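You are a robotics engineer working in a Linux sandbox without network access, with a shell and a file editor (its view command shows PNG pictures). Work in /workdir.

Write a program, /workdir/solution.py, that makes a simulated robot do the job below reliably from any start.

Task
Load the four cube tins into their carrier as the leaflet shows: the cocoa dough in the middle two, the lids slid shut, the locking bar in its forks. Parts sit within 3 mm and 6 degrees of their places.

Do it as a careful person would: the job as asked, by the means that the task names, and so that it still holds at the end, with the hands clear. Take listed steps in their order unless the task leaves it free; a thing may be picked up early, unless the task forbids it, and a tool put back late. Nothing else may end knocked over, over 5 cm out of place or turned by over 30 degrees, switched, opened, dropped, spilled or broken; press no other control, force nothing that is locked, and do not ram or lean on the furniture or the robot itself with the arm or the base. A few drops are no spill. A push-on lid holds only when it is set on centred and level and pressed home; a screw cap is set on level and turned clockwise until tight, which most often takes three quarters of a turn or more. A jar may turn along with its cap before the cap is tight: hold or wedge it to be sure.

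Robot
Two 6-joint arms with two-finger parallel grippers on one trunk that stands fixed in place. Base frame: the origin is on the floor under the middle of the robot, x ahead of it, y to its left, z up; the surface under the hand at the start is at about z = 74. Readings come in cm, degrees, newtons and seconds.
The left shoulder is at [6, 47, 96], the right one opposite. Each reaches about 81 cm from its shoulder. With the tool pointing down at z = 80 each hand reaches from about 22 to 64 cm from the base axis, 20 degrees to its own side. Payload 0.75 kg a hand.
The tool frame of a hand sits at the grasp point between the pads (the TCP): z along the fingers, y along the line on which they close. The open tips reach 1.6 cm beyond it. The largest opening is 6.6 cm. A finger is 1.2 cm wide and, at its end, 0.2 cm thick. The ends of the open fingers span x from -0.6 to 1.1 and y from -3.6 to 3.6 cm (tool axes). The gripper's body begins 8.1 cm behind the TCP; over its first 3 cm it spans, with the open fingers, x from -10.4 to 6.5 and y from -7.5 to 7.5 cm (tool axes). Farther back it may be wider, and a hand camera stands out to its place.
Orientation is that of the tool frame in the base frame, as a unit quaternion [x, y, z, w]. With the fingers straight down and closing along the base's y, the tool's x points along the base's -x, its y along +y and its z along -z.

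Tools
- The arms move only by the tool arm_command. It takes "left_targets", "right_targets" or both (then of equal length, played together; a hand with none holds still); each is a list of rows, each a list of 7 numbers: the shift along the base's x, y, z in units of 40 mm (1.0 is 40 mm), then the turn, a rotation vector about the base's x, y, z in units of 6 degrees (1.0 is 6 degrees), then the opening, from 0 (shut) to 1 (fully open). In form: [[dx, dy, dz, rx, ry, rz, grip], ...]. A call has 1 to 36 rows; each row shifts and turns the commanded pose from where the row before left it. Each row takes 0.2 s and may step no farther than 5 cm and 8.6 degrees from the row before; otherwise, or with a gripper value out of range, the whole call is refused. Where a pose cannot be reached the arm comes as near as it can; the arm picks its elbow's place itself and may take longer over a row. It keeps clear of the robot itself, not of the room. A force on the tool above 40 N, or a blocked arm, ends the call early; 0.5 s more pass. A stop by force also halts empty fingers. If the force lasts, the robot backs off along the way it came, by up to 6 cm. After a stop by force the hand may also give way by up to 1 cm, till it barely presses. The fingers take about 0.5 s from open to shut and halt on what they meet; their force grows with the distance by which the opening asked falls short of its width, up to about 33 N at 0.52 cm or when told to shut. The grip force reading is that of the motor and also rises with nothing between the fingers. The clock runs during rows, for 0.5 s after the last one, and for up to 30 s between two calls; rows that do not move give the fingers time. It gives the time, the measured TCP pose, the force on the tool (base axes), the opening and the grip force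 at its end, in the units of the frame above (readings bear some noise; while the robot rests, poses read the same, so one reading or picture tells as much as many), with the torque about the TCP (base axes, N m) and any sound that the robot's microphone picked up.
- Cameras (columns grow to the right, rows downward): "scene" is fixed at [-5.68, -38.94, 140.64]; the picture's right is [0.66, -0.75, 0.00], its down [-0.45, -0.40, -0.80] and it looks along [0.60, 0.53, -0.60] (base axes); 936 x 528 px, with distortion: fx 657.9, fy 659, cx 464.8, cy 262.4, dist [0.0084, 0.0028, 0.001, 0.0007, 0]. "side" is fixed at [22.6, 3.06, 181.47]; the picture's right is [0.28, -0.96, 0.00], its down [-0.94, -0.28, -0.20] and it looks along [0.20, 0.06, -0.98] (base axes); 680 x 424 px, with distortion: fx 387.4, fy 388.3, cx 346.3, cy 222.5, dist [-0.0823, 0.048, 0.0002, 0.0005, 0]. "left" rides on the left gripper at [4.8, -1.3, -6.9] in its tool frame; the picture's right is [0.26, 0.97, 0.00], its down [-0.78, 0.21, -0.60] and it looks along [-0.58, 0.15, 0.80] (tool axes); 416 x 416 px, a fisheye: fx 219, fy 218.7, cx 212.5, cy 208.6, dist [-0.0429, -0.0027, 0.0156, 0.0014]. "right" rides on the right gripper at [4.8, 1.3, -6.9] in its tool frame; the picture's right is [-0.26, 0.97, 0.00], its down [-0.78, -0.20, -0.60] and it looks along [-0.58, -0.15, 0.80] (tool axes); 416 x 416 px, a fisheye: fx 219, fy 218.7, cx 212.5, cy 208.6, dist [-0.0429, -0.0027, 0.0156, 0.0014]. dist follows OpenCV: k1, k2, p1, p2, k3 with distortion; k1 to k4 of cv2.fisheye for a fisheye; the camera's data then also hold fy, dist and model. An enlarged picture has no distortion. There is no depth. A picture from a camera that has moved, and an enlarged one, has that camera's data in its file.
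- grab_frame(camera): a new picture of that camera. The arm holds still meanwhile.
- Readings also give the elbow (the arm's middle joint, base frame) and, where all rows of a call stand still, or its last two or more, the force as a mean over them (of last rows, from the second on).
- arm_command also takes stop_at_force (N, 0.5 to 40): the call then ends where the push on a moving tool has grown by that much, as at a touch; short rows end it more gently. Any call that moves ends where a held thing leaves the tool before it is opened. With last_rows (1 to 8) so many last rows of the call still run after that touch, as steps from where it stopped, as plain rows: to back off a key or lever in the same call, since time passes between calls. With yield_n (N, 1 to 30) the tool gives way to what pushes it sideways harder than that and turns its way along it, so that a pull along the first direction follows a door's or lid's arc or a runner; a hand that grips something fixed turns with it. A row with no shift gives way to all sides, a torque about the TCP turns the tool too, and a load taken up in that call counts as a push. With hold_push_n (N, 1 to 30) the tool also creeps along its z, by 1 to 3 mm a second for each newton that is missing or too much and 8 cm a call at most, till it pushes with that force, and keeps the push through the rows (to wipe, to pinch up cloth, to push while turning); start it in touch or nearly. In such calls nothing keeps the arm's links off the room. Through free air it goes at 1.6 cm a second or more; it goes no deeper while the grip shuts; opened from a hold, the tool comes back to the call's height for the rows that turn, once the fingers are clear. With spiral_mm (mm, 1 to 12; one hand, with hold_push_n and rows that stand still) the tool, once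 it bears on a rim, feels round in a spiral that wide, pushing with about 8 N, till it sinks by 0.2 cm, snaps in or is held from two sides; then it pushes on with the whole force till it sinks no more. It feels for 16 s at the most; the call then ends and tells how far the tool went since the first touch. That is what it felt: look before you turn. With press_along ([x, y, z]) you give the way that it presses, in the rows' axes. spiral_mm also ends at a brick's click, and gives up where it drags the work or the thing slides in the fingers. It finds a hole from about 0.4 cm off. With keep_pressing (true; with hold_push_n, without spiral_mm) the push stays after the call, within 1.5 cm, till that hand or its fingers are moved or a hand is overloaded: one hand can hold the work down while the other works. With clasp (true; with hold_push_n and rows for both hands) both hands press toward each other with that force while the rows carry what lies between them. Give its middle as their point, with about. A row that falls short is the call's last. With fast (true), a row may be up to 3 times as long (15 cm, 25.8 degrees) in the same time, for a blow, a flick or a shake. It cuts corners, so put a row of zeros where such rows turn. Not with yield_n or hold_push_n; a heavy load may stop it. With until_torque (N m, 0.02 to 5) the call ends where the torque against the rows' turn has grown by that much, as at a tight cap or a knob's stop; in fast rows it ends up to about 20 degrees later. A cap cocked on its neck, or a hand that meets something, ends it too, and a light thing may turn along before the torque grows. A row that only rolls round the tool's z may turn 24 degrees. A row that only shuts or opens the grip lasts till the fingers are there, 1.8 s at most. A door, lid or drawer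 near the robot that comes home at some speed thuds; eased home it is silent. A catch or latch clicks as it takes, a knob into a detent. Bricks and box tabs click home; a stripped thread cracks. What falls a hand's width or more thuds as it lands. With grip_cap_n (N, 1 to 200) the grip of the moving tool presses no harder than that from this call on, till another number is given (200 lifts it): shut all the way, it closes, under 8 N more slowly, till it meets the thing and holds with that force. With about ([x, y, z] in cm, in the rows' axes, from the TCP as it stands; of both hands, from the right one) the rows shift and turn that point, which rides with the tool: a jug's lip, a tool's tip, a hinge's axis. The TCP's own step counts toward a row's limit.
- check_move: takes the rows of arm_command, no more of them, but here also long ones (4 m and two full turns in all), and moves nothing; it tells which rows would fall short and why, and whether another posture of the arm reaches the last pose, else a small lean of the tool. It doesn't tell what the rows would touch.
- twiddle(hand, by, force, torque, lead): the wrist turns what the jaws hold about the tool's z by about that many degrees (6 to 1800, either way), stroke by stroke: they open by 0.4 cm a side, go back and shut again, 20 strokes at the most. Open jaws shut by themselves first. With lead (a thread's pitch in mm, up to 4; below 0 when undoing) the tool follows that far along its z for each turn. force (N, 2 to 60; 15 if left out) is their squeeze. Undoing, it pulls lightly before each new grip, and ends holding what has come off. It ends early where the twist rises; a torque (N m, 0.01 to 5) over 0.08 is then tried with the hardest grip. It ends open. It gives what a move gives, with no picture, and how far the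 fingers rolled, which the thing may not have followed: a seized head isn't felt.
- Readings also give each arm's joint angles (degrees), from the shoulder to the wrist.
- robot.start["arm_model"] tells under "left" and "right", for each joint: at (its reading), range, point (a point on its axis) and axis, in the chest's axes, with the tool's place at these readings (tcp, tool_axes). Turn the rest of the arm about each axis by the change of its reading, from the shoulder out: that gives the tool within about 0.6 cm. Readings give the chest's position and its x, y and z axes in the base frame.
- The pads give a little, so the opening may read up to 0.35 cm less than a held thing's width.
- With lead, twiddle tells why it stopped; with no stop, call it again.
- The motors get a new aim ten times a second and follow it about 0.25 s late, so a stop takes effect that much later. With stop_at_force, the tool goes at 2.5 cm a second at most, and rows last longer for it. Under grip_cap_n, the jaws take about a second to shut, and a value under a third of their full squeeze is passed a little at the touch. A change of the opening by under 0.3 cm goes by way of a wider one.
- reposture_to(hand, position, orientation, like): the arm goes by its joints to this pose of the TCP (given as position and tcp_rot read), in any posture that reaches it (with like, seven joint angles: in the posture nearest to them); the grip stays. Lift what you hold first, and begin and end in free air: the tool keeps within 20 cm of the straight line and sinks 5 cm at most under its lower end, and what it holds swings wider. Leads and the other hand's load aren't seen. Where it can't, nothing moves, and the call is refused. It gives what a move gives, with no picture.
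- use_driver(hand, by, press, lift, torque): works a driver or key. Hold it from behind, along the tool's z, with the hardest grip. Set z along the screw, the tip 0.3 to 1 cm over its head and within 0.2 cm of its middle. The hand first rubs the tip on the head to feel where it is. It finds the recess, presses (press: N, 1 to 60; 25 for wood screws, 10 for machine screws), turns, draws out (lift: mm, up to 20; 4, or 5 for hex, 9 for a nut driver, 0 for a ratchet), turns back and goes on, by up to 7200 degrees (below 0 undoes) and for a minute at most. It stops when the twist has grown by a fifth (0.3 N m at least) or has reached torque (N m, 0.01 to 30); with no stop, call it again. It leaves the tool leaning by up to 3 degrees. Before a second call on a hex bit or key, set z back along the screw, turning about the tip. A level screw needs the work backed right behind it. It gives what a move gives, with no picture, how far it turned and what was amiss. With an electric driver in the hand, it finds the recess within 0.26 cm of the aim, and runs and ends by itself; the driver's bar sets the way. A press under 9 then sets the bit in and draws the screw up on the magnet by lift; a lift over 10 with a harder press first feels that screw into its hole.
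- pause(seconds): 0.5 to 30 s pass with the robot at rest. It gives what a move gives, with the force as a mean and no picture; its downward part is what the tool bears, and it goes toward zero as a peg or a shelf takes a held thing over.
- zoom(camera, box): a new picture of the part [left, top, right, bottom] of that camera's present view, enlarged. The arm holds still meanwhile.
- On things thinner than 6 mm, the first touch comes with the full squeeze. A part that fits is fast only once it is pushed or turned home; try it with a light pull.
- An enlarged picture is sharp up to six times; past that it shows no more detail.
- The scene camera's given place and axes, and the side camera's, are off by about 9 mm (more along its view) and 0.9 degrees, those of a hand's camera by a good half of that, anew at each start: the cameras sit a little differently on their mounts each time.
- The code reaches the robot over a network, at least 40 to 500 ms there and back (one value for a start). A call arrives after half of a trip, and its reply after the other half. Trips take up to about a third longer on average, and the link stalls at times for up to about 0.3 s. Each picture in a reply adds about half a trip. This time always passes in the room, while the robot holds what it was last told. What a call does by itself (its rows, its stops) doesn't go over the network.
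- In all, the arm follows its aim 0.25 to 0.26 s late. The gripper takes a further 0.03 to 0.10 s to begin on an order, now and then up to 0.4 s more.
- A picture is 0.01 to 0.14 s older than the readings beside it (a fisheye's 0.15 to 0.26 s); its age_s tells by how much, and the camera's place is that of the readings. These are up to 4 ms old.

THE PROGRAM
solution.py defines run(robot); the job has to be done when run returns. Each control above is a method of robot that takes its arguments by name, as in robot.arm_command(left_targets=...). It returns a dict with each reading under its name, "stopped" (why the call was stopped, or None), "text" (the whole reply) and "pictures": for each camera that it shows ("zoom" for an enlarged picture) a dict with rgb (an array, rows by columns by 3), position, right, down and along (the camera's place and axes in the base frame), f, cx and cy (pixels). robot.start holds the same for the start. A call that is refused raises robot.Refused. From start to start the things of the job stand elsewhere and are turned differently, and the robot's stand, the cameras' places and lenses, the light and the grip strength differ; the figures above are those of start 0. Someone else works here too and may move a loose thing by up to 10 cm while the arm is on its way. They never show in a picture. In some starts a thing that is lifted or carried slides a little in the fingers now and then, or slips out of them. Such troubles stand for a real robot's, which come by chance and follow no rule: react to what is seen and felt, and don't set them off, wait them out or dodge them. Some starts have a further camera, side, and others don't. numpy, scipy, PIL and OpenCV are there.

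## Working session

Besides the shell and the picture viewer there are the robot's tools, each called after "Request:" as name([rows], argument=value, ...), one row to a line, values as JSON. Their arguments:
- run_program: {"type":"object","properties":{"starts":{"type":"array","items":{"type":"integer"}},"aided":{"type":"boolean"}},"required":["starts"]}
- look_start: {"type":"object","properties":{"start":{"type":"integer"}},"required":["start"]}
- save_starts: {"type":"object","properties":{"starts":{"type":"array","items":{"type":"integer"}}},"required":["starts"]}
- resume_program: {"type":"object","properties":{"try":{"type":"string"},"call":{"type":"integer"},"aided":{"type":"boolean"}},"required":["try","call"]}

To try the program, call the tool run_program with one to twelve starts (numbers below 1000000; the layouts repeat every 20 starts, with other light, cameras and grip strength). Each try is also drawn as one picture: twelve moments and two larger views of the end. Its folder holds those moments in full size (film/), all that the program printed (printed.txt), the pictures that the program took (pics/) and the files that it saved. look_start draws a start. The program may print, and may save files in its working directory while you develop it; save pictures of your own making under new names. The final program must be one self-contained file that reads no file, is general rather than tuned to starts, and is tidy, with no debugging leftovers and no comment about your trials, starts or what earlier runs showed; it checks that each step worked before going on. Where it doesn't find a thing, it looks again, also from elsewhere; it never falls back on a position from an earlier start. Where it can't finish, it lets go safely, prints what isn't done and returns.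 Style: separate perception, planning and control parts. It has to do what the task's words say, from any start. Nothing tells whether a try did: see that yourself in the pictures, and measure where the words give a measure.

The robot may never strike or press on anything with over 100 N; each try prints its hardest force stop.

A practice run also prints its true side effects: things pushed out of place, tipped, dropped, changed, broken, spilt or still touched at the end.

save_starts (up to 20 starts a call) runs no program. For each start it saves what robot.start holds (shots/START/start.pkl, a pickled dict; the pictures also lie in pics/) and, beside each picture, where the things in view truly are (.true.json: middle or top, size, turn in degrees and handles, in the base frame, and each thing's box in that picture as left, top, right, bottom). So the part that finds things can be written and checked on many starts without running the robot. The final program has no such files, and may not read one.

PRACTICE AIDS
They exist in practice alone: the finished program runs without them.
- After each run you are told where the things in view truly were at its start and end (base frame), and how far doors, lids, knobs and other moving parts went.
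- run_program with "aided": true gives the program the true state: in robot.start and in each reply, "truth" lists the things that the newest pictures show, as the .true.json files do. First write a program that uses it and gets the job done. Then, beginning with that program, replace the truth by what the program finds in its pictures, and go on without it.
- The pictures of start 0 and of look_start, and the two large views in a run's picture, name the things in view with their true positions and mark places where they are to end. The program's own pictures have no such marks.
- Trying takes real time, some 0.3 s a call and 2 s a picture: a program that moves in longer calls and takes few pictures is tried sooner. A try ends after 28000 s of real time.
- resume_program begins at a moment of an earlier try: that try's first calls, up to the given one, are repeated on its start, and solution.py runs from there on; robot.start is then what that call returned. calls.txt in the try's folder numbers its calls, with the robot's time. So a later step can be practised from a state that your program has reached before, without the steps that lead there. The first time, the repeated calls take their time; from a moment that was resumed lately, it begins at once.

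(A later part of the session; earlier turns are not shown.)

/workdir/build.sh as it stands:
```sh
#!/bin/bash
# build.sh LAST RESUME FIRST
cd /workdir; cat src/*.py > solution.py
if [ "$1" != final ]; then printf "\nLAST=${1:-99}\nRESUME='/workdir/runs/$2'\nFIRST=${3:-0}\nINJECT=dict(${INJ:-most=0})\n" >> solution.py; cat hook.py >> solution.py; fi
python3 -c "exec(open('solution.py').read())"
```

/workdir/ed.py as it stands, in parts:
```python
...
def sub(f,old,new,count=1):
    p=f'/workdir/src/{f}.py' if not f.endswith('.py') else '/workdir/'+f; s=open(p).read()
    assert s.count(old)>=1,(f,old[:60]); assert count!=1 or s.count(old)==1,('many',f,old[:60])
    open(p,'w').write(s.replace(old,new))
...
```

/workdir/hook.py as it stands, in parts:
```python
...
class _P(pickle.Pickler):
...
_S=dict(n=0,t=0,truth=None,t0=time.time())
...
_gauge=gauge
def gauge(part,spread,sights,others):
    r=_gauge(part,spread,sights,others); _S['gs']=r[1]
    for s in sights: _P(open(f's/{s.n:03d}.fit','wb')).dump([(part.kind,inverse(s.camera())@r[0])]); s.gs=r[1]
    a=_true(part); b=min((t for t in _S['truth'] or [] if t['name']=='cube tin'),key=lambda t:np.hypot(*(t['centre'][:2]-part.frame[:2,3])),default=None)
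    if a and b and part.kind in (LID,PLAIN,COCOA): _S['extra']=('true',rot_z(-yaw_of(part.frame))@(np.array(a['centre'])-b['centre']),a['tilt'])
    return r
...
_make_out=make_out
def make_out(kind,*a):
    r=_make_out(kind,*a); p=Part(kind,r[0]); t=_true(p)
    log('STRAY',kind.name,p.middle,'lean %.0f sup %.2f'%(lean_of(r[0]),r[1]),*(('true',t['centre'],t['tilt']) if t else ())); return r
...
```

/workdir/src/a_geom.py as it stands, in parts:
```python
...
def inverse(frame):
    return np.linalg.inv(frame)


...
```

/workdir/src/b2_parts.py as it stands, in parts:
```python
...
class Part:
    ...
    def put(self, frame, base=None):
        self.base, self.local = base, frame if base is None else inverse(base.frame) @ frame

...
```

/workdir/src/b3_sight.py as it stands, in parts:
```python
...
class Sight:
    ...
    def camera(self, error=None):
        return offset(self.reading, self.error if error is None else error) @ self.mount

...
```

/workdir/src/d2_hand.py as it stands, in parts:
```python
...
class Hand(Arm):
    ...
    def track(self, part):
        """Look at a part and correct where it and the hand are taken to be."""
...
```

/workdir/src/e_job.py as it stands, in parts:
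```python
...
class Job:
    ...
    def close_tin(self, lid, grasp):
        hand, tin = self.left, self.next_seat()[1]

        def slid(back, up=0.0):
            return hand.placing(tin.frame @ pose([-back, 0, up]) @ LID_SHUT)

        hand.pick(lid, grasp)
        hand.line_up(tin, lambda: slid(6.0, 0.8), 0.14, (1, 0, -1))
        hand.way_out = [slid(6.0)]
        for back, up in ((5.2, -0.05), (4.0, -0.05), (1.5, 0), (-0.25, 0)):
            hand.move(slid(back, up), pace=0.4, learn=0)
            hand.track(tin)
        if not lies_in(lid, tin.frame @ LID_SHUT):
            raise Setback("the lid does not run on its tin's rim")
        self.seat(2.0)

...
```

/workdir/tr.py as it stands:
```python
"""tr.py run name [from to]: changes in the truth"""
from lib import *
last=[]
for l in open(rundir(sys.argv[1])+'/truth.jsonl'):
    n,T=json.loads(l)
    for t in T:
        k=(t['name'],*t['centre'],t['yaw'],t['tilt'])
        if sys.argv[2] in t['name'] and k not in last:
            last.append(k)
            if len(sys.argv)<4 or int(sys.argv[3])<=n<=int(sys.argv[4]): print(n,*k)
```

```bash
cd /workdir && cat src/d1_arm.py src/d2_hand.py; cat sb sm lg; cat v.py; cat ed.py
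```

```text
# ============================================================================
# Control: one arm, steered through its joints' friction
# ============================================================================

class Setback(Exception):
    """A step did not work out; it may be tried again."""


class Arm:
    """Moves a hand to true poses.

    reading is the pose that the motors report, corrected by the joints' offsets; tool is the true pose, which differs
    from it by the error that the camera last showed.
    A joint rests anywhere within a band round its aim, so each aim is led by half of that band.
    """

    BAND = np.array([0.2, 1.6, 0.9, 0.0, 0.0, 0.0])
    RUN_UP = np.array([0.6, 1.0, 0.8, 1.0, 1.0, 1.0])
    OFFSET_SIZES = np.array([0.6, 0.6, 0.6, 2.5, 2.0, 3.0, 0.7, 0.7, 0.3, 0.3, 0.3, 0.5])
    SIGHT_NOISE = np.array([0.2, 0.2, 0.15, 0.4, 0.4, 0.4])

    def __init__(self, robot, side):
        start = robot.start
        self.robot, self.side = robot, side
        self.kinematics = Kinematics(start["arm_model"][side], pose(start["chest position"], np.array(start["chest axes"]).T))
        self.offsets, self.usual_error, self.error, self.lead, self.sag = np.zeros((5, 6))
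        self.sightings = []
        self.command = self._read(start)
        self.opening = FULL_WIDTH

    def _read(self, reply):
        key = self.side + "_"
        reported = pose(reply[key + "position"], Rotation.from_quat(reply[key + "tcp_rot"]).as_matrix())
        self.motors = self.kinematics.solve(reported, np.array(reply[key + "joint angles"])[self.kinematics.live])
        self.width = reply[key + "width"]
        return reported

    @property
    def joints(self):
        return self.motors + self.offsets

    @property
    def reading(self):
        return self.kinematics.forward(self.joints)

    @property
    def tool(self):
        return offset(self.reading, self.error)

    def calibrate(self, sights):
        """Fit the joints' offsets to the hand's poses as seen from the carrier, and correct the other pictures by them."""
        def expected(motors, values):
            return offset(self.kinematics.forward(motors + values[:6]), values[6:])

        def misses(values):
            seen = [difference(tool, expected(motors, values)) / self.SIGHT_NOISE for motors, tool in self.sightings]
            return np.r_[values / self.OFFSET_SIZES, np.ravel(seen)]

        self.sightings = (self.sightings + [(sight.motors, sight.tool) for sight in sights if sight.tied])[:8]
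        values = optimize.least_squares(misses, np.zeros(12), loss="soft_l1", f_scale=2).x
        self.offsets, self.usual_error, self.error = values[:6], values[6:], values[6:]
        for sight in sights:
            if not sight.tied:
                sight.error = difference(expected(sight.motors, values), sight.reading)

    def eased(self, goal):
        """The goal, tilted about the fingertips as far as the elbow needs to stay bent."""
        tip = apply(goal, TIP)
        axis = unit(np.cross(tip - self.kinematics.shoulder, [0, 0, 1]))
        for _ in range(12):
            lack = 1.3 - self.kinematics.spare_reach(offset(goal, -self.error))
            if lack < 0.02:
                return goal
            goal = tool_at(tip, rotvec(3 * min(lack, 3) * axis) @ goal[:3, :3])
        raise Setback(f"the {self.side} arm is too short for a move")

    def reaches(self, goal, spare=1.8):
        """Whether the hand can come down on the pose with the elbow and the wrist both bent."""
        goal = offset(goal, -self.error)
        if self.kinematics.spare_reach(goal) < spare:
            return False
        joints = self.kinematics.follow([raised(goal, height) for height in (0, 8)], np.zeros(6))
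        return self.kinematics.at_ease(joints) and (joints[:, 4] > 13).all()

    def faces(self, goal):
        """Whether the hand's camera is on the shoulder's side in that pose, as when the wrist is not twisted."""
        return goal[:3, 1] @ unit(np.cross([0, 0, 1], goal[:3, 3] - self.kinematics.shoulder)) > 0.8

    def route(self, start, end, count=25):
        """Poses from start to end: in a straight line, or by the joints where that would wind up the wrist."""
        shares = np.linspace(0, 1, count)
        line = [blend(start, end, share) for share in shares]
        joints = self.kinematics.follow([offset(frame, -self.error) for frame in line], self.joints)
        if abs(joints[-1, 3]) < 100 and np.abs(joints[:, 3]).max() < 135 and np.abs(np.diff(joints[:, 3])).max() < 15:
            return line
        last = self.kinematics.solve(offset(end, -self.error))
        return [offset(self.kinematics.forward(joints[0] + share * (last - joints[0])), self.error) for share in shares]

    def _send(self, rows):
        rows = [[*map(float, row), self.opening / FULL_WIDTH] for row in rows]
        reply = self.robot.arm_command(**{self.side + "_targets": rows})
        reported = self._read(reply)
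        if reply["stopped"]:
            raise Setback(reply["stopped"])
        return reported

    def _play(self, aims):
        """Send the aims as rows, and one more to come to rest."""
        rows = []
        for aim in aims + aims[-1:]:
            distance, angle = apart(aim, self.command)
            count = int(max(distance / 4.5, angle / 8)) + 1
            rows += [difference(aim, self.command) / count / [4, 4, 4, 6, 6, 6]] * count
            self.command = aim
        for first in range(0, len(rows), 36):
            self._send(rows[first:first + 36])

    def settle(self):
        """Take up the commanded pose anew, since a call that was stopped leaves it unknown."""
        self.command = offset(self._send(np.zeros((3, 6))), -self.sag)
        self.lead = np.zeros(6)

    def move(self, *goals, pace=2.5, learn=1.0):
        """Go in straight lines through the goals, pace cm a row. learn is how far the move is to teach the sag."""
        aims, last, joints, lead = [], self.reading, self.joints, self.lead
        for goal in goals:
            goal = offset(self.eased(goal), -self.error)
            distance, angle = apart(goal, last)
            count = int(max(distance / pace, angle / min(7.0, 4 * pace))) + 1
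            for step in range(1, count + 1):
                wanted = self.kinematics.solve(blend(last, goal, step / count), joints)
                lead = np.clip(lead + (wanted - joints) / 0.15, -1, 1)
                joints = wanted
                aims.append(offset(self.kinematics.forward(joints - self.offsets + lead * self.BAND / 2), -self.sag))
            last = goal
        self._play(aims)
        self.lead = lead
        distance, angle = apart(self.reading, last)
        if distance > 4 or angle > 8:
            raise Setback(f"the {self.side} hand did not get where it was sent")
        sag = difference(self.kinematics.forward(self.motors + lead * self.BAND / 2), self.command)
        self.sag = self.sag + learn * (sag - self.sag)

    def arrive(self, goal, way=(0, 0, -1)):
        """Reach the goal with a slow run-up of every joint, so that each trails as it will on the way onward."""
        goal = self.eased(goal)
        end = offset(goal, -self.error)
        joints = self.kinematics.solve(end, self.joints)
        back = joints - self.kinematics.solve(shifted(end, 0.8 * unit(way)), joints)
        back = np.sign(back + [0.1, -0.3, 0, 0.1, 0.1, 0.1]) * np.clip(np.abs(back), self.RUN_UP, 2.0)
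        start = offset(self.kinematics.forward(joints + back), self.error)
        distance = apart(self.tool, goal)[0]
        self.move(start, *(blend(start, goal, share) for share in np.linspace(0, 1, 7)),
                  pace=max(0.8, distance / 8), learn=0.6 if distance < 1 else 1.0)

    def grip(self, opening):
        self.opening = float(np.clip(opening, 0, FULL_WIDTH))
        self._play([self.command])


REST = {"left": pose([36, 42, 98], tool_rotation(0, 10)), "right": pose([36, -30, 100], tool_rotation(20, 10))}
WATCH_POSTS = pose([-17, -12, 17], tool_rotation(25, 52)), pose([-3.5, -20.5, 17], tool_rotation(70, 38))


class Hand(Arm):
    """An arm with its camera: looks, lines up by sight, picks and lets go.

    load is the part in the fingers and hold its pose in the tool frame; way_out leads it out of where it is engaged.
    """

    def __init__(self, robot, side, world):
        super().__init__(robot, side)
        self.world = world
        self.mount, self.mount_support = camera_mount(View(robot.start["pictures"][side]), self.reading, self.width)
        self.load = self.hold = self.steady_hold = self.picked_at = None
        self.held_width, self.way_out = 0.0, []

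    def fingers(self):
        return [(FINGERS[side], pose([0, side * self.width / 2, 0])) for side in (1, -1)]

    def look(self):
        """Take a picture, and make sure of the load in it."""
        sight = Sight(View(self.robot.grab_frame(camera=self.side)["pictures"][self.side]), self)
        if self.load:
            self.load.put(self.tool @ self.hold)
            self.hold, support, slid = sight.grasped(self.load.kind, self.steady_hold, self.world.around(self.load))
            if self.width < 0.6 * self.held_width or support < 0.3:
                part, self.load = self.load, None
                raise Setback(f"the {part.kind.name} slipped out of the fingers")
            if slid:
                self.steady_hold = self.hold
            sight.screens.append((self.load.kind.shape, inverse(self.mount) @ self.hold))
        return sight

    def track(self, part):
        """Look at a part and correct where it and the hand are taken to be."""
        sight, part, spread = self.look(), part.root, Spread()
        if part.kind is BAR:  # its edges tell little of the hand's height, and nothing of the place along it
            spread, beside = Spread(y=0.03), self.world.locate(sight, self.world.carrier, Spread(0.8, 0.8, lean=1.5))
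            if beside.support > SURE and beside.shown > 0.3:
                sight.error, spread = beside.error, Spread(y=0.03, lean=0.3, height=0.05)
        fix = self.world.locate(sight, part, spread, self.load)
        if fix.support < 1.1 * SURE:
            wider = spread._replace(x=2 * spread.x, y=2 * spread.y, lean=2 * spread.lean)
            fix = max(fix, self.world.locate(sight, part, wider, self.load), key=lambda other: other.support + 0.05 * (other is fix))
        if fix.support < 0.5:
            raise Setback(f"the {part.kind.name} is not where it was")
        part.put(fix.frame)
        self.error = sight.error = fix.error
        return sight

    def look_round(self, point):
        """Pictures of a spot on the table from three sides."""
        heading = angle_about(np.eye(3)[2], np.eye(3)[0], point - self.kinematics.shoulder)
        over, sights = pose([*point[:2], TABLE_Z + 15], rot_z(heading)), []
        for aside in ([-6, 0, 0], [1, -7, 0], [1, 7, 0]):
            self.travel(over @ pose(aside, tool_rotation(0, 5)))
            sights.append(self.look())
        return sights

    def watch(self, other):
        """Pictures of the other hand's work at the carrier, tied to where that hand takes the carrier to be."""
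        carrier, sights = self.world.carrier, []
        for post in sorted((carrier.frame @ post for post in WATCH_POSTS), key=lambda post: apart(post, self.tool)[0]):
            if apart(post, self.tool)[0] > 3:
                self.travel(post)
            sight = self.look()
            sight.screens += [(shape, inverse(sight.camera()) @ other.tool @ frame) for shape, frame in other.fingers()]
            fix = max((self.world.locate(sight, carrier, Spread(size, size, 3.0, size + 0.3)) for size in (0.5, 1.2, 2.0)),
                      key=lambda fix: fix.support)
            if fix.support < 0.5:
                raise Setback(f"the {self.side} camera does not see the carrier")
            sight.tie(fix, carrier.frame)
            self.calibrate([sight])
            sights.append(sight)
        return sights

    def placing(self, frame):
        """The tool pose that brings the load to the frame; a load that has swung may be left leaning a little."""
        for lean in range(6):
            tool = frame @ pose(rotation=rotvec(-lean * self.hold[1, :3])) @ inverse(self.hold)
            if self.kinematics.spare_reach(raised(offset(tool, -self.error), 4)) > 0.7:
                return tool
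        raise Setback(f"the {self.load.kind.name} has turned too far in the fingers")

    def travel(self, goal):
        """Go to the goal over everything that stands between. A load goes gently and no higher than it must."""
        body = hand_points(self.width)
        if self.load:
            body = np.vstack([body, apply(self.hold, self.load.kind.shape.middles)])
        parts, gap = self.world.parts(self.load), 1.6 if self.load else 3.5
        path = self.route(self.eased(self.tool), self.eased(goal))
        lack = ndimage.maximum_filter1d([gap - headroom(apply(frame, body), parts, 2.0) for frame in path], 5)
        places = np.array([frame[:2, 3] for frame in path])
        lack = (lack - np.linalg.norm(places[:, None] - places, axis=2)).max(1).clip(0)
        stride = 4 if np.dot(apart(path[0], path[-1]), [1, 0.3]) < 15 else 2
        self.move(*map(raised, path[::stride], lack[::stride]), goal, pace=1.8 if self.load else 4.0)

    def line_up(self, part, aim, within, way=(0, 0, -1)):
        """Bring the tool to the pose that aim() works out anew after each look at the part."""
        self.travel(raised(aim(), 2.5))
        self.track(part)
        for attempt in range(7):
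            self.arrive(aim() if attempt else raised(aim(), 0.3), way)
            self.track(part)
            miss = difference(self.tool, self.eased(aim()))
            if np.linalg.norm(miss * [1, 1, 0.3, 0.09, 0.06, 0.06]) < within * (1 + 0.2 * attempt):
                return
        raise Setback(f"the {self.side} hand does not line up with the {part.kind.name}")

    def lower(self, part, aim, height, within, depth, focus=(0, 0, 0)):
        """Come down on aim() from a height. If that ends off, go up and come down again, allowing for the miss.

        The miss is that of the fingertips, or of the load's point focus.
        """
        self.line_up(part, lambda: raised(aim(), height), 0.18)
        allowance = np.zeros(3)
        for attempt in range(6):
            self.move(shifted(aim(), allowance), pace=0.5, learn=0)
            self.track(part)
            miss = apply(self.tool - aim(), apply(self.hold, focus) if self.load else TIP)
            if np.linalg.norm(miss[:2]) < within * (1 + 0.2 * attempt) and miss[2] < depth * (1 + 0.3 * attempt):
                return
            allowance -= np.clip(miss, -0.3, 0.3) * (0.8 if attempt == 0 else 0.5)
            self.move(raised(self.tool, height - miss[2]), pace=0.8, learn=0)
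            self.arrive(shifted(raised(aim(), height), allowance * [1, 1, 0]))
        raise Setback(f"the {self.side} hand does not come down true on the {part.kind.name}")

    def drag(self, shift):
        """Inch the fingertips sideways while they bear on something."""
        goal = apply(self.tool, TIP) + shift
        for _ in range(25):
            miss = (goal - apply(self.tool, TIP)) * [1, 1, 0]
            if np.linalg.norm(miss) < 0.06:
                return
            self._play([shifted(self.command, np.clip(0.6 * miss, -0.15, 0.15))])

    def seize(self, part, grasp):
        self.grip(grasp.opening)
        self.lower(part, lambda: part.frame @ grasp.tool, grasp.depth + 0.5, 0.35, 0.35)
        self.move(self.tool, learn=0)
        self.grip(0)
        if not max(grasp.width - 0.6, 0.3 * grasp.width) < self.width < grasp.width + 0.3:
            raise Setback(f"the fingers did not close on the {part.kind.name}")

    def pick(self, part, grasp):
        part.sound, self.way_out = False, []
        self.seize(part, grasp)
        hold = inverse(self.tool) @ part.frame
        hold[1, 3] -= apply(hold @ grasp.tool, TIP)[1]
        self.load, self.held_width, self.picked_at = part, self.width, part.frame
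        self.hold = self.steady_hold = hold @ grasp.tipping
        self.move(raised(self.tool, 2.0), pace=0.8)
        self.look()
        self.steady_hold = self.hold

    def slide(self, part, grasp, shift, lift=0.0):
        """Draw a part along by the shift, a pose in its own frame."""
        self.seize(part, grasp)
        place = part.frame @ shift
        self.move(raised(place @ inverse(part.frame) @ self.tool, lift), pace=0.3, learn=0)
        part.put(place, part.base)
        self.let_go(1.5, (0, 0, 6.0))

    def let_go(self, gap, away=(0, 0, 4.0)):
        """Open by the gap and withdraw."""
        self.load = None
        self.grip(self.width + gap)
        if gap < 0.6 and self.width < self.opening - 0.1:
            self.grip(self.opening - 0.35)
        self.move(raised(self.tool, 2.5), shifted(self.tool, away), pace=0.8)

    def set_down(self, place):
        part = self.load
        self.travel(raised(place @ inverse(self.hold), 2.5))
        self.look()
        self.arrive(raised(place @ inverse(self.hold), 1.2))
        self.move(raised(place @ inverse(self.hold), -0.1), pace=0.5, learn=0)
        part.put(place)
        self.let_go(2.0)

    def withdraw(self):
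        """Put back what the hand holds, and bring it clear."""
        self.settle()
        if self.load:
            self.look()
            while self.way_out:
                self.move(self.way_out.pop(), pace=0.4, learn=0)
            self.set_down(choose_parking(self, self.world))
        if self.opening < self.width - 0.1:
            self.grip(self.width + 0.8)
        self.move(raised(self.tool, max(0, TABLE_Z + 14 - self.tool[2, 3])), pace=1.5)
        self.travel(REST[self.side])
        self.grip(FULL_WIDTH)
#!/usr/bin/env python3
"""sb runprefix: setbacks per start"""
import sys,glob,re
for d in sorted(glob.glob('/workdir/runs/'+sys.argv[1]+'*'),key=lambda d:int(d.split('start')[-1])):
    out=[]; step=''
    for l in open(d+'/log.txt'):
        m=re.match(r'\[ *(\d+)\] (.*)',l)
        if not m: continue
        n,t=m[1],m[2]
        if t.startswith('== ') and 'end' not in t: step=t[3:].split(' t ')[0].replace('load_','').replace(' ','')
        if re.search(r'SETBACK|EXC|SOUND|missing \[\x27|== end|NOT DONE|LOST',t): out.append(f"{n} {step}: "+re.sub(r' +',' ',t.replace('SETBACK ','').replace('the ','').replace('survey ',''))[:200])
    print(d.split('_')[-1],' | '.join(out))
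#!/bin/bash
for d in /workdir/runs/$1*; do /workdir/lg $(basename $d)/ | grep -v 'tip \[.*\]$\|grip\|== load\|== close\|== fetch\|missing \[\]' | grep -v "${2:-zzzz}" | cut -c1-170; done
#!/usr/bin/env python3
"""lg [run] [from to] : brief log, or full for a range of calls"""
import sys,glob,re
a=sys.argv[1:]; import os; d="/workdir/runs/"+a[0].rstrip("/"); d=d if os.path.isdir(d) else sorted(glob.glob(d+"*"))[-1]
L=[re.sub(r' +',' ',l.rstrip()).replace('[ ','[').replace(' track','') for l in open(d+'/log.txt')]
L=[re.sub(r'(?<![\d])0\.','.',l) for l in L]
print(d[14:])
if len(a)>1:
    n=0
    for l in L:
        m=re.match(r'\[(\d+)\]',l); n=int(m[1]) if m else n
        if int(a[1])<=n<=int(a[2]): print(l if len(a)>3 else re.sub(r'\{.*\} ','',l))
else:
    k=0; key=lambda l:(l.split('] ',1)[-1].split('{')[0],'load' in l) if '{' in l else None
    for l,m in zip(L,L[1:]+['']):
        k+=1
        if key(l) and key(l)==key(m): continue
        if not re.search(r'grip [1-9]|\^\^|^ File|^ r=f|^ step\(',l): print(re.sub(r'\{.*\}',f'x{k}',l)[:200])
        k=0
"""v.py run n... : overlays of load and nearest parts as the program would fit them"""
from lib import *
r=sys.argv[1]; ims=[]; SC=float(os.environ.get('SC',1.5)); CROP=eval(os.environ.get('CROP','(0,0,416,300)'))
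for n in map(int,sys.argv[2:]):
    if not os.path.exists(f'{rundir(r)}/s/{n:03d}.pkl'): continue
    S,h=sight(r,n); items=[]; f=f'{rundir(r)}/s/{n:03d}.fit'
    if os.path.exists(f):
        for k,T in load(f): items.append((k.shape,T,(0,255,0) if not items else (0,200,255)))
    elif h.load:
        hold,sup,_=S.grasped(h.load.kind,h.hold); items.append((h.load.kind.shape,inverse(h.mount)@hold))
    if os.environ.get('RAW'): items=[]
    g=float(os.environ.get('G',.7)); S.view.rgb=(255*(S.view.rgb/255)**g).astype(np.uint8)
    a,b,c,d=(int(x*SC) for x in CROP); im=draw(S.view,items,SC)[b:d,a:c].copy(); cv2.putText(im,str(n),(3,16),0,.55,(255,0,255),2); ims.append(im)
mont(ims,'pics/a.png',int(os.environ.get('C',3)))
import re,sys
def sub(f,old,new,count=1):
    p=f'/workdir/src/{f}.py' if not f.endswith('.py') else '/workdir/'+f; s=open(p).read()
    assert s.count(old)>=1,(f,old[:60]); assert count!=1 or s.count(old)==1,('many',f,old[:60])
    open(p,'w').write(s.replace(old,new))
def fn(f,name,new):
    """replace a def (or class) by name with new text ('' deletes)"""
    p=f'/workdir/src/{f}.py' if not f.endswith('.py') else '/workdir/'+f; L=open(p).read().split('\n')
    idx=[i for i,l in enumerate(L) if re.match(r'\s*(def|class) '+name+r'\b',l)]; assert len(idx)==1,(name,idx)
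    i=idx[0]; ind=len(L[i])-len(L[i].lstrip()); j=i+1
    while j<len(L) and (not L[j].strip() or len(L[j])-len(L[j].lstrip())>ind): j+=1
    k=j
    while not L[k-1].strip(): k-=1
    new=new.strip('\n')
    open(p,'w').write('\n'.join(L[:i]+(new.split('\n')+L[k:] if new else L[j:])))
```

```bash
cd /workdir && python3 - <<'E'
from ed import *
sub('e_job','''            hand.track(tin)
        if not lies_in''','''            hand.track(tin)
        lid.put(hand.tool @ hand.hold)
        if not lies_in''')
E
./build.sh 99
```

```text
(no output)
```

Request:
run_program(starts=[13,17,18,19], aided=true)

```text
start 13: the program ran to its end; ended at 201 s after 68 calls; force stops 0; side effects: none; picture: runs/035_start13/film.png
truly, at the start (base frame, cm): tin carrier middle [62.0, 17.2, 77.2], turned -88.0 degrees; cube tin middle [44.6, 38.0, 76.7], turned -63.0 degrees; frozen plain dough roll middle [44.1, 26.2, 76.4], turned -97.0 degrees; sliding lid middle [39.5, -5.9, 75.4], turned -103.0 degrees; cube tin middle [45.6, 48.4, 76.7], turned -74.0 degrees; frozen cocoa dough roll middle [42.4, 12.3, 76.4], turned -27.0 degrees; sliding lid middle [40.4, -15.0, 75.4], turned -92.0 degrees; cube tin middle [64.5, 40.5, 76.7], turned -79.0 degrees; frozen cocoa dough roll middle [41.5, 5.4, 76.4], turned 43.0 degrees; sliding lid middle [51.4, -5.7, 75.4], turned -84.0 degrees; cube tin middle [56.9, 51.4, 76.7], turned -114.0 degrees; frozen plain dough roll middle [43.2, 19.3, 76.4], turned 113.0 degrees; sliding lid middle [66.8, -10.0, 75.4], turned -67.0 degrees; locking bar middle [70.1, 17.5, 74.8], turned -87.0 degrees; dough tray middle [42.8, 15.8, 74.4], turned -97.0 degrees; valve cage middle [46.5, -28.5, 75.5], turned -90.0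 degrees
truly, at the end (base frame, cm): tin carrier middle [59.6, 18.0, 77.2], turned -95.0 degrees; cube tin middle [44.6, 38.0, 76.7], turned -63.0 degrees; frozen plain dough roll middle [44.1, 26.2, 76.4], turned -97.0 degrees; sliding lid middle [39.5, -5.9, 75.4], turned -103.0 degrees; cube tin middle [45.6, 48.4, 76.7], turned -74.0 degrees; frozen cocoa dough roll middle [42.4, 12.3, 76.4], turned -27.0 degrees; sliding lid middle [40.4, -15.0, 75.4], turned -92.0 degrees; cube tin middle [64.5, 40.5, 76.7], turned -79.0 degrees; frozen cocoa dough roll middle [41.5, 5.4, 76.4], turned 43.0 degrees; sliding lid middle [51.4, -5.7, 75.4], turned -84.0 degrees; cube tin middle [56.9, 51.4, 76.7], turned -114.0 degrees; frozen plain dough roll middle [43.2, 19.3, 76.4], turned 113.0 degrees; sliding lid middle [66.8, -10.0, 75.4], turned -67.0 degrees; locking bar middle [70.1, 17.5, 74.8], turned -87.0 degrees; hopper lid middle [57.5, -28.2, 75.6], turned -90.0 degrees; valve cage middle [46.5, -28.5, 75.5], turned -90.0 degrees

start 17: the program ran to its end; ended at 1005 s after 582 calls; force stops 0; side effects: none; picture: runs/035_start17/film.png
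truly, at the start (base frame, cm): tin carrier middle [61.1, 16.8, 77.2], turned -91.0 degrees; cube tin middle [40.2, 37.6, 76.7], turned -97.0 degrees; frozen plain dough roll middle [44.9, 25.0, 76.4], turned -106.0 degrees; sliding lid middle [43.2, -5.6, 75.4], turned -81.0 degrees; cube tin middle [44.3, 51.8, 76.7], turned -68.0 degrees; frozen cocoa dough roll middle [41.1, 11.6, 76.4], turned -36.0 degrees; sliding lid middle [45.6, -18.2, 75.4], turned -105.0 degrees; cube tin middle [64.7, 40.3, 76.7], turned -90.0 degrees; frozen cocoa dough roll middle [39.2, 4.8, 76.4], turned 34.0 degrees; sliding lid middle [63.2, -5.5, 75.4], turned -90.0 degrees; cube tin middle [62.0, 48.8, 76.7], turned -84.0 degrees; frozen plain dough roll middle [43.0, 18.3, 76.4], turned 104.0 degrees; sliding lid middle [67.3, -18.4, 75.4], turned -92.0 degrees; locking bar middle [71.3, 26.2, 74.8], turned -89.0 degrees; feed cup middle [25.0, 89.0, 76.5], turned -90.0 degrees; valve cage middle [46.5, -28.5, 75.5], turned -90.0 degrees
truly, at the end (base frame, cm): tin carrier middle [60.3, 17.3, 77.2], turned -95.0 degrees; cube tin middle [60.6, 13.4, 77.1], turned -95.0 degrees; frozen plain dough roll middle [60.0, 5.7, 76.7], turned -156.0 degrees; sliding lid middle [59.8, 5.8, 80.5], turned -95.0 degrees; cube tin middle [61.2, 21.0, 77.1], turned -95.0 degrees; frozen cocoa dough roll middle [60.5, 13.3, 76.7], turned -66.0 degrees; sliding lid middle [60.5, 13.5, 80.5], turned -95.0 degrees; cube tin middle [61.8, 28.6, 77.1], turned -95.0 degrees; frozen cocoa dough roll middle [61.2, 21.0, 76.7], turned 4.0 degrees; sliding lid middle [61.0, 21.0, 80.5], turned -95.0 degrees; cube tin middle [59.9, 5.8, 77.1], turned -95.0 degrees; frozen plain dough roll middle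 [61.8, 28.6, 76.7], turned 73.0 degrees; sliding lid middle [61.7, 28.6, 80.5], turned -95.0 degrees; locking bar middle [57.1, 17.6, 79.2], turned -95.0 degrees; valve cage middle [46.5, -28.5, 75.5], turned -90.0 degrees; filling spout middle [45.9, -40.7, 76.7], turned -90.0 degrees

start 18: the program ran to its end; ended at 696 s after 372 calls; force stops 0; side effects: none; picture: runs/035_start18/film.png
truly, at the start (base frame, cm): tin carrier middle [56.4, 17.2, 77.2], turned -95.0 degrees; cube tin middle [41.2, 38.0, 76.7], turned -68.0 degrees; frozen plain dough roll middle [40.3, 25.2, 76.4], turned -92.0 degrees; sliding lid middle [41.2, -6.3, 75.4], turned -90.0 degrees; cube tin middle [39.7, 50.7, 76.7], turned -122.0 degrees; frozen cocoa dough roll middle [39.9, 11.2, 76.4], turned -22.0 degrees; sliding lid middle [47.2, -17.6, 75.4], turned -85.0 degrees; cube tin middle [65.1, 44.1, 76.7], turned -113.0 degrees; frozen cocoa dough roll middle [39.8, 4.2, 76.4], turned 48.0 degrees; sliding lid middle [54.0, -6.6, 75.4], turned -84.0 degrees; cube tin middle [54.6, 44.2, 76.7], turned -105.0 degrees; frozen plain dough roll middle [40.1, 18.2, 76.4], turned 118.0 degrees; sliding lid middle [59.1, -17.1, 75.4], turned -97.0 degrees; locking bar middle [67.2, 12.5, 74.8], turned -88.0 degrees; dough tray middle [40.0, 14.7, 74.4], turned -92.0 degrees; valve cage middle [46.5, -28.5, 75.5], turned -90.0 degrees
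truly, at the end (base frame, cm): tin carrier middle [56.5, 17.0, 77.2], turned -94.0 degrees; cube tin middle [56.7, 13.2, 77.1], turned -94.0 degrees; frozen plain dough roll middle [56.1, 5.6, 76.7], turned -121.0 degrees; sliding lid middle [56.1, 5.5, 80.5], turned -94.0 degrees; cube tin middle [56.2, 5.5, 77.1], turned -94.0 degrees; frozen cocoa dough roll middle [56.6, 13.2, 76.7], turned -51.0 degrees; sliding lid middle [47.2, -17.6, 75.4], turned -85.0 degrees; cube tin middle [57.8, 28.4, 77.1], turned -94.0 degrees; frozen cocoa dough roll middle [57.3, 20.9, 76.7], turned 19.0 degrees; sliding lid middle [45.0, -5.8, 75.4], turned -130.0 degrees; cube tin middle [57.3, 20.8, 77.1], turned -95.0 degrees; frozen plain dough roll middle [57.7, 28.3, 76.7], turned 89.0 degrees; sliding lid middle [59.1, -17.1, 75.4], turned -97.0 degrees; locking bar middle [47.6, 21.7, 74.8], turned -90.0 degrees; dough tray middle [40.1, 14.7, 74.4], turned -92.0 degrees; valve cage middle [46.5, -28.5, 75.5], turned -90.0 degrees

start 19: the program ran to its end; ended at 319 s after 116 calls; force stops 0; side effects: none; picture: runs/035_start19/film.png
truly, at the start (base frame, cm): tin carrier middle [61.1, 16.7, 77.2], turned -91.0 degrees; cube tin middle [45.2, 38.5, 76.7], turned -78.0 degrees; frozen plain dough roll middle [46.0, 27.7, 76.4], turned -79.0 degrees; sliding lid middle [42.7, -4.5, 75.4], turned -104.0 degrees; cube tin middle [35.3, 38.6, 76.7], turned -71.0 degrees; frozen cocoa dough roll middle [48.7, 13.9, 76.4], turned -9.0 degrees; sliding lid middle [46.4, -16.6, 75.4], turned -100.0 degrees; cube tin middle [58.3, 39.0, 76.7], turned -87.0 degrees; frozen cocoa dough roll middle [50.0, 7.0, 76.4], turned 61.0 degrees; sliding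 lid middle [58.2, -6.2, 75.4], turned -92.0 degrees; cube tin middle [56.8, 51.5, 76.7], turned -81.0 degrees; frozen plain dough roll middle [47.4, 20.8, 76.4], turned 131.0 degrees; sliding lid middle [61.5, -17.4, 75.4], turned -97.0 degrees; locking bar middle [69.7, 14.4, 74.8], turned -94.0 degrees; dough tray middle [48.0, 17.3, 74.4], turned -79.0 degrees; valve cage middle [46.5, -28.5, 75.5], turned -90.0 degrees
truly, at the end (base frame, cm): tin carrier middle [61.0, 16.8, 77.2], turned -91.0 degrees; cube tin middle [45.2, 38.5, 76.7], turned -78.0 degrees; frozen plain dough roll middle [46.0, 27.7, 76.4], turned -79.0 degrees; sliding lid middle [42.7, -4.5, 75.4], turned -104.0 degrees; cube tin middle [35.3, 38.6, 76.7], turned -71.0 degrees; frozen cocoa dough roll middle [48.7, 13.9, 76.4], turned -9.0 degrees; sliding lid middle [46.4, -16.6, 75.4], turned -100.0 degrees; cube tin middle [58.3, 39.0, 76.7], turned -87.0 degrees; frozen cocoa dough roll middle [50.0, 7.0, 76.4], turned 61.0 degrees; sliding lid middle [58.2, -6.2, 75.4], turned -92.0 degrees; cube tin middle [56.8, 51.5, 76.7], turned -81.0 degrees; frozen plain dough roll middle [47.4, 20.8, 76.4], turned 131.0 degrees; sliding lid middle [61.5, -17.4, 75.4], turned -97.0 degrees; locking bar middle [62.7, 19.2, 76.7], turned -90.0 degrees; leaflet middle [82.7, 19.5, 87.3], turned -91.0 degrees; dough tray middle [48.0, 17.3, 74.4], turned -79.0 degrees
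```

```bash
cd /workdir; ./sb 035; ./lg 035_start13; ./lg 035_start19;  ./lg 035_start18 | tail -30
```

```text
start13 68 start_afresh0: EXC [('start_afresh', 1745), ('g', 2047), ('survey', 1738), ('add_stray', 1012), ('make_out', 2089), ('make_out', 845), ('<genexpr>', 845)] TypeError('gauge() takes 4 positional arguments but 5 were g
start17 582 lock12: == end 13 1005.2 893
start18 341 close_tin9: lid slipped out of fingers | 342 start_afresh9: stopped in row 2 (left hand): held thing left tool; comman | 372 start_afresh9: EXC [('start_afresh', 1745), ('g', 2047), ('survey', 1738), ('add_stray', 1012), ('make_out', 2089), ('make_out', 845), ('<genexpr>', 845)] TypeError('gauge() takes 4 positional arguments but 5 were g
start19 80 fetch_bar0: stopped in row 16 (left hand): held thing left tool; comma | 86 start_afresh0: bar slipped out of fingers | 116 start_afresh0: EXC [('start_afresh', 1745), ('g', 2047), ('survey', 1738), ('add_stray', 1012), ('make_out', 2089), ('make_out', 845), ('<genexpr>', 845)] TypeError('gauge() takes 4 positional arguments but 5 were g
035_start13
[0] == start_afresh 0 t 0 real 0
[24] survey missing []
[24] == draw_carrier 0 t 52.3 real 94
[33] l carrier x4 .63 tip [.19 .16 1.16]
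[35] l grip .0 -> 2.06
[38] == start_afresh 0 t 108.6 real 117
[68] EXC [('start_afresh', 1745), ('g', 2047), ('survey', 1738), ('add_stray', 1012), ('make_out', 2089), ('make_out', 845), ('<genexpr>', 845)] TypeError('gauge() takes 4 positional arguments but 5 w
035_start19
[0] == start_afresh 0 t 0 real 0
[24] survey missing []
[24] == draw_carrier 0 t 51.5 real 95
[33] l carrier x4 .67 tip [.14 .30 1.22]
[35] l grip .0 -> 2.08
[38] == start_afresh 0 t 105.9 real 117
[62] survey missing []
[62] == fetch_bar 0 t 156.7 real 194
[75] l bar x5 .63 tip [-.25 .05 1.11]
[77] l grip .0 -> .54
[79] HOLD bar dtip [-.11 .08 .28] turn [.77 -4.63 1.06] .63
[80] STOPPED stopped in row 16 (left hand): the held thing left the tool; the commanded pose is now the [-2.8, .3, 1.7]
[80] SETBACK stopped in row 16 (left hand): the held thing left the tool; the comma
[80] == start_afresh 0 t 220.1 real 233
[86] HOLD bar dtip [-.39 .23 -.29] turn [-2.15 -3.29 2.52] .68
[86] SETBACK the bar slipped out of the fingers
[86] == start_afresh 0 t 227.8 real 238
[116] EXC [('start_afresh', 1745), ('g', 2047), ('survey', 1738), ('add_stray', 1012), ('make_out', 2089), ('make_out', 845), ('<genexpr>', 845)] TypeError('gauge() takes 4 positional arguments but 5 
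[230] l grip .0 -> 3.44
[244] l tin x5 .73 load [.07 .08 1.44 .02 .04 .12] .68 true [.10 .01 1.50] 0
[248] l cocoa roll x1 .68 tip [.96 -.60 10.19]
[248] CONFIRM cocoa roll [.07 .05 .00 .00 .00 -.00] true [-.01 .10 -.40] 0
[248] == load_roll 7 t 473.1 real 433
[255] l plain roll x3 .75 tip [-.03 .26 2.76]
[257] l grip .0 -> 3.4
[271] l tin x5 .72 load [.01 -.07 2.63 -.02 .23 -.19] .75 true [-.09 -.11 2.60] 0
[274] l plain roll x1 .72 tip [.77 -.41 10.39]
[274] CONFIRM plain roll [-.07 -.12 .00 .00 .00 .00] true [-.09 -.11 -.40] 0
[274] == close_tin 8 t 514.1 real 463
[285] l lid x5 .74 tip [-2.43 -.23 1.60]
[287] l grip .0 -> 2.68
[303] l tin x7 .64 load [.07 -.16 4.74 .29 .90 .12] .79 true [-.10 -.01 4.75] 0
[306] l lid x1 .61 tip [-1.79 -.64 4.54]
[306] CONFIRM lid [.04 -.15 -.16 .17 1.03 .29] true [-.10 -.01 3.40] 0
[306] == relay_lid 9 t 558.0 real 498
[318] r lid x5 .69 tip [-2.84 .04 1.48]
[320] r grip .0 -> 2.66
[329] r lid x1 .77 tip [-2.89 .45 5.17]
[330] == close_tin 9 t 598.3 real 522
[337] l lid x3 .65 tip [-2.94 .05 1.24]
[339] l grip .0 -> 2.67
[341] HOLD lid dtip [-.16 -.06 1.05] turn [-.10 15.38 .90] .39
[341] SETBACK the lid slipped out of the fingers
[341] == start_afresh 9 t 614.5 real 532
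[342] STOPPED stopped in row 2 (left hand): the held thing left the tool; the commanded pose is now the [-4.0, 6.9, -.2]
[342] SETBACK stopped in row 2 (left hand): the held thing left the tool; the comman
[342] == start_afresh 9 t 615.6 real 532
[372] EXC [('start_afresh', 1745), ('g', 2047), ('survey', 1738), ('add_stray', 1012), ('make_out', 2089), ('make_out', 845), ('<genexpr>', 845)] TypeError('gauge() takes 4 positional arguments but 5 
```

```bash
cd /workdir && python3 - <<'E'
from ed import *
sub('hook.py','''def gauge(part,spread,sights,others):
    r=_gauge(part,spread,sights,others); _S['gs']=r[1]
''','''def gauge(part,spread,sights,others,quick=False):
    r=_gauge(part,spread,sights,others,quick); _S['gs']=r[1]
    if _S.get('making'): return r
''')
sub('hook.py','''    r=_make_out(kind,*a); p=Part''','''    _S['making']=1; r=_make_out(kind,*a); _S['making']=0
    for s in a[2]: _P(open(f's/{s.n:03d}.fit','wb')).dump([(kind,inverse(s.camera())@r[0])])
    p=Part''')
E
ls runs/035_start13 runs/035_start19 runs/035_start18; ./build.sh 10 035_start18/state342.pkl; sed -n 340,344p runs/035_start18/calls.txt | cut -c1-150
```

```text
runs/035_start13:
calls.txt
film
film.png
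log.txt
pics
printed.txt
s
solution.py
state0.pkl
state24.pkl
state38.pkl
truth.jsonl

runs/035_start18:
calls.txt
film
film.png
log.txt
pics
printed.txt
s
solution.py
state0.pkl
state119.pkl
state141.pkl
state163.pkl
state187.pkl
state219.pkl
state24.pkl
state248.pkl
state274.pkl
state306.pkl
state330.pkl
state341.pkl
state342.pkl
state46.pkl
state70.pkl
state97.pkl
truth.jsonl

runs/035_start19:
calls.txt
film
film.png
log.txt
pics
printed.txt
s
solution.py
state0.pkl
state24.pkl
state38.pkl
state62.pkl
state80.pkl
state86.pkl
truth.jsonl
340 614.5 s arm_command
341 614.6 s grab_frame
342 615.6 s arm_command
343 616.8 s arm_command
344 617.8 s arm_command
```

Request:
resume_program(try="035_start18", call=342, aided=true)

```text
start 18: the program ran to its end; ended at 850 s after 93 calls; force stops 0; side effects: none; picture: runs/036_start18/film.png
truly, at the start (base frame, cm): tin carrier middle [56.4, 17.2, 77.2], turned -95.0 degrees; cube tin middle [41.2, 38.0, 76.7], turned -68.0 degrees; frozen plain dough roll middle [40.3, 25.2, 76.4], turned -92.0 degrees; sliding lid middle [41.2, -6.3, 75.4], turned -90.0 degrees; cube tin middle [39.7, 50.7, 76.7], turned -122.0 degrees; frozen cocoa dough roll middle [39.9, 11.2, 76.4], turned -22.0 degrees; sliding lid middle [47.2, -17.6, 75.4], turned -85.0 degrees; cube tin middle [65.1, 44.1, 76.7], turned -113.0 degrees; frozen cocoa dough roll middle [39.8, 4.2, 76.4], turned 48.0 degrees; sliding lid middle [54.0, -6.6, 75.4], turned -84.0 degrees; cube tin middle [54.6, 44.2, 76.7], turned -105.0 degrees; frozen plain dough roll middle [40.1, 18.2, 76.4], turned 118.0 degrees; sliding lid middle [59.1, -17.1, 75.4], turned -97.0 degrees; locking bar middle [67.2, 12.5, 74.8], turned -88.0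 degrees; dough tray middle [40.0, 14.7, 74.4], turned -92.0 degrees; valve cage middle [46.5, -28.5, 75.5], turned -90.0 degrees
truly, at the end (base frame, cm): tin carrier middle [56.5, 17.0, 77.2], turned -94.0 degrees; cube tin middle [56.8, 13.1, 77.1], turned -94.0 degrees; frozen plain dough roll middle [56.1, 5.6, 76.7], turned -121.0 degrees; sliding lid middle [56.1, 5.5, 80.5], turned -94.0 degrees; cube tin middle [56.2, 5.5, 77.1], turned -94.0 degrees; frozen cocoa dough roll middle [56.7, 13.1, 76.7], turned -51.0 degrees; sliding lid middle [47.2, -17.6, 75.4], turned -85.0 degrees; cube tin middle [57.8, 28.4, 77.1], turned -94.0 degrees; frozen cocoa dough roll middle [57.3, 20.9, 76.7], turned 19.0 degrees; sliding lid middle [56.7, 13.1, 80.5], turned -94.0 degrees; cube tin middle [57.3, 20.8, 77.1], turned -95.0 degrees; frozen plain dough roll middle [57.7, 28.3, 76.7], turned 89.0 degrees; sliding lid middle [59.1, -17.1, 75.4], turned -97.0 degrees; locking bar middle [47.6, 21.7, 74.8], turned -90.0 degrees; dough tray middle [40.1, 14.7, 74.4], turned -92.0 degrees; valve cage middle [46.5, -28.5, 75.5], turned -90.0 degrees
```

```bash
cd /workdir && ./lg 036; SC=1.2 C=3 CROP="(0,0,416,416)" RAW=1 python3 v.py 035_start19 112 114 116; python3 tr.py 035_start19 bar 80 120 | tail -3
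```

```text
036_start18
[342] == start_afresh 9 t 0 real 492
[372] STRAY lid [45.14 -5.49 74.61] lean 2 sup .63 true [45.0, -5.8, 75.4] 0
[373] survey missing []
[373] == close_tin 9 t 706.6 real 579
[376] SETBACK the lid is not where it was
[376] == start_afresh 9 t 713.7 real 584
[406] STRAY lid [36.25 -10.00 74.62] lean 2 sup .62 true [36.1, -10.3, 75.4] 0
[407] survey missing []
[407] == close_tin 9 t 807.3 real 674
[414] l lid x3 .74 tip [-2.84 .02 1.46]
[416] l grip .0 -> 2.67
[432] l tin x7 .63 load [.10 -.02 4.74 -.36 .33 .05] .67 true [-.09 -.11 4.75] 0
[435] l lid x1 .60 tip [-2.72 -.06 4.38]
[435] CONFIRM lid [.09 -.08 -.13 -.25 .84 .12] true [-.10 -.01 3.40] 0
[435] == relay_lid 10 t 850.0 real 721
86 locking bar 62.7 19.2 76.7 -90.0 0
```

View /workdir/pics/a.png

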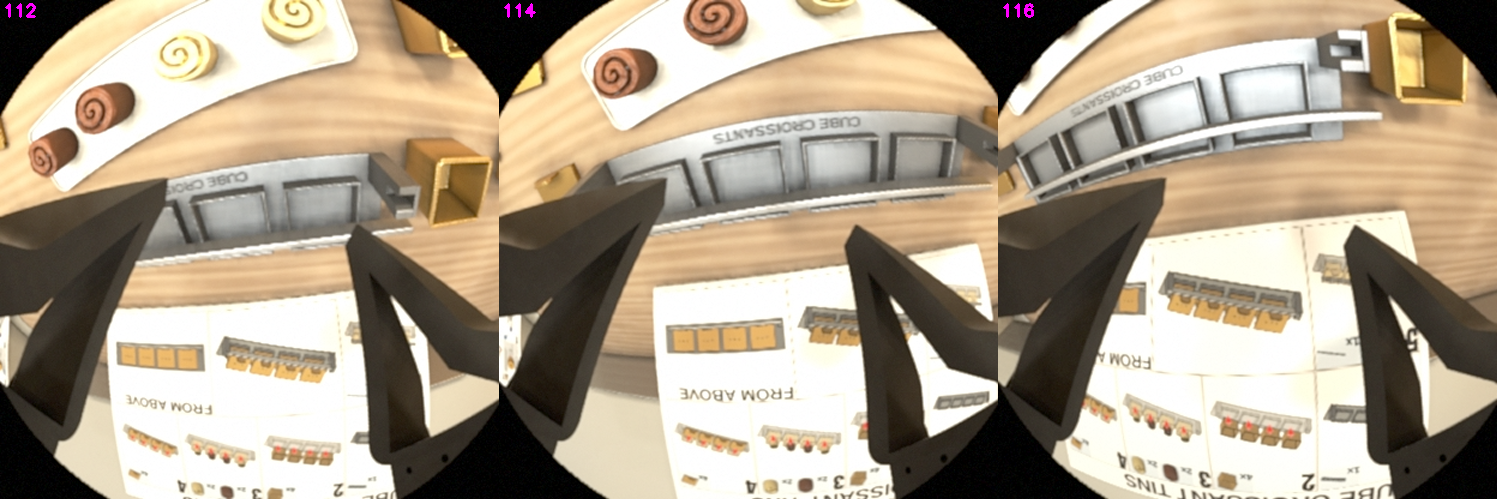

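```bash
cd /workdir && ./build.sh 1 035_start19/state86.pkl
```

```text
(no output)
```

Request:
resume_program(try="035_start19", call=86, aided=true)

```text
start 19: the program ran to its end; ended at 634 s after 146 calls; force stops 1, the hardest at 40 N; side effects: none; picture: runs/037_start19/film.png
truly, at the start (base frame, cm): tin carrier middle [61.1, 16.7, 77.2], turned -91.0 degrees; cube tin middle [45.2, 38.5, 76.7], turned -78.0 degrees; frozen plain dough roll middle [46.0, 27.7, 76.4], turned -79.0 degrees; sliding lid middle [42.7, -4.5, 75.4], turned -104.0 degrees; cube tin middle [35.3, 38.6, 76.7], turned -71.0 degrees; frozen cocoa dough roll middle [48.7, 13.9, 76.4], turned -9.0 degrees; sliding lid middle [46.4, -16.6, 75.4], turned -100.0 degrees; cube tin middle [58.3, 39.0, 76.7], turned -87.0 degrees; frozen cocoa dough roll middle [50.0, 7.0, 76.4], turned 61.0 degrees; sliding lid middle [58.2, -6.2, 75.4], turned -92.0 degrees; cube tin middle [56.8, 51.5, 76.7], turned -81.0 degrees; frozen plain dough roll middle [47.4, 20.8, 76.4], turned 131.0 degrees; sliding lid middle [61.5, -17.4, 75.4], turned -97.0 degrees; locking bar middle [69.7, 14.4, 74.8], turned -94.0 degrees; dough tray middle [48.0, 17.3, 74.4], turned -79.0 degrees; valve cage middle [46.5, -28.5, 75.5], turned -90.0 degrees
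truly, at the end (base frame, cm): tin carrier middle [61.0, 16.8, 77.2], turned -91.0 degrees; cube tin middle [45.2, 38.5, 76.7], turned -78.0 degrees; frozen plain dough roll middle [46.0, 27.7, 76.4], turned -79.0 degrees; sliding lid middle [42.7, -4.5, 75.4], turned -104.0 degrees; cube tin middle [61.4, 5.5, 77.1], turned -1.0 degrees; frozen cocoa dough roll middle [48.7, 13.9, 76.4], turned -9.0 degrees; sliding lid middle [46.4, -16.6, 75.4], turned -100.0 degrees; cube tin middle [58.3, 39.0, 76.7], turned -87.0 degrees; frozen cocoa dough roll middle [50.0, 7.0, 76.4], turned 61.0 degrees; sliding lid middle [58.2, -6.2, 75.4], turned -92.0 degrees; cube tin middle [56.8, 51.5, 76.7], turned -81.0 degrees; frozen plain dough roll middle [47.4, 20.8, 76.4], turned 131.0 degrees; sliding lid middle [61.5, -17.4, 75.4], turned -97.0 degrees; locking bar middle [51.1, 42.3, 74.8], turned -79.0 degrees; dough tray middle [48.0, 17.3, 74.4], turned -79.0 degrees; leaflet middle [82.7, 19.5, 87.3], turned -91.0 degrees
```

```bash
cd /workdir && ./lg 037
```

```text
037_start19
[86] == start_afresh 0 t 0 real 134
[116] STRAY bar [62.38 18.90 76.65] lean 1 sup .64 true [62.7, 19.2, 76.7] 0
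[117] survey missing []
[117] == fetch_bar 0 t 331.5 real 232
[119] STOPPED stopped in row 27 (left hand): the force on the tool passed its limit at 40 N (the reading [5.0, -1.8, .5]
[119] SETBACK stopped in row 27 (left hand): the force on the tool passed its limit
[119] == start_afresh 0 t 341.5 real 239
[149] STRAY cocoa roll [49.46 6.51 76.52] lean 2 sup .83 true [50.0, 7.0, 76.4] 0
[156] STRAY bar [62.35 18.82 76.82] lean 1 sup .67 true [62.7, 19.2, 76.7] 0
[157] survey missing []
[157] == fetch_bar 0 t 462.2 real 354
[166] l bar x4 .77 tip [-.16 .06 .73]
[168] l grip .0 -> .54
[179] l bar x1 .74 tip [.54 .12 5.15]
[179] == start_afresh 0 t 507.9 real 389
[203] survey missing []
[203] == load_tin 0 t 559.4 real 440
[212] l tin x4 .67 tip [-.44 -.14 4.24]
[214] l grip .0 -> 5.79
[219] HOLD tin dtip [-.12 .01 .49] turn [.62 .05 -.50] .72
[229] l carrier x5 .65 load [.42 -11.30 1.22 -.20 .04 .30] .68 true [.38 -11.30 1.30] 2
[232] l tin x1 .67 tip [-.33 .15 9.37]
[232] CONFIRM tin [.14 .04 .03 -.35 -.32 -.62]
[232] == load_tin 1 t 633.4 real 485
```

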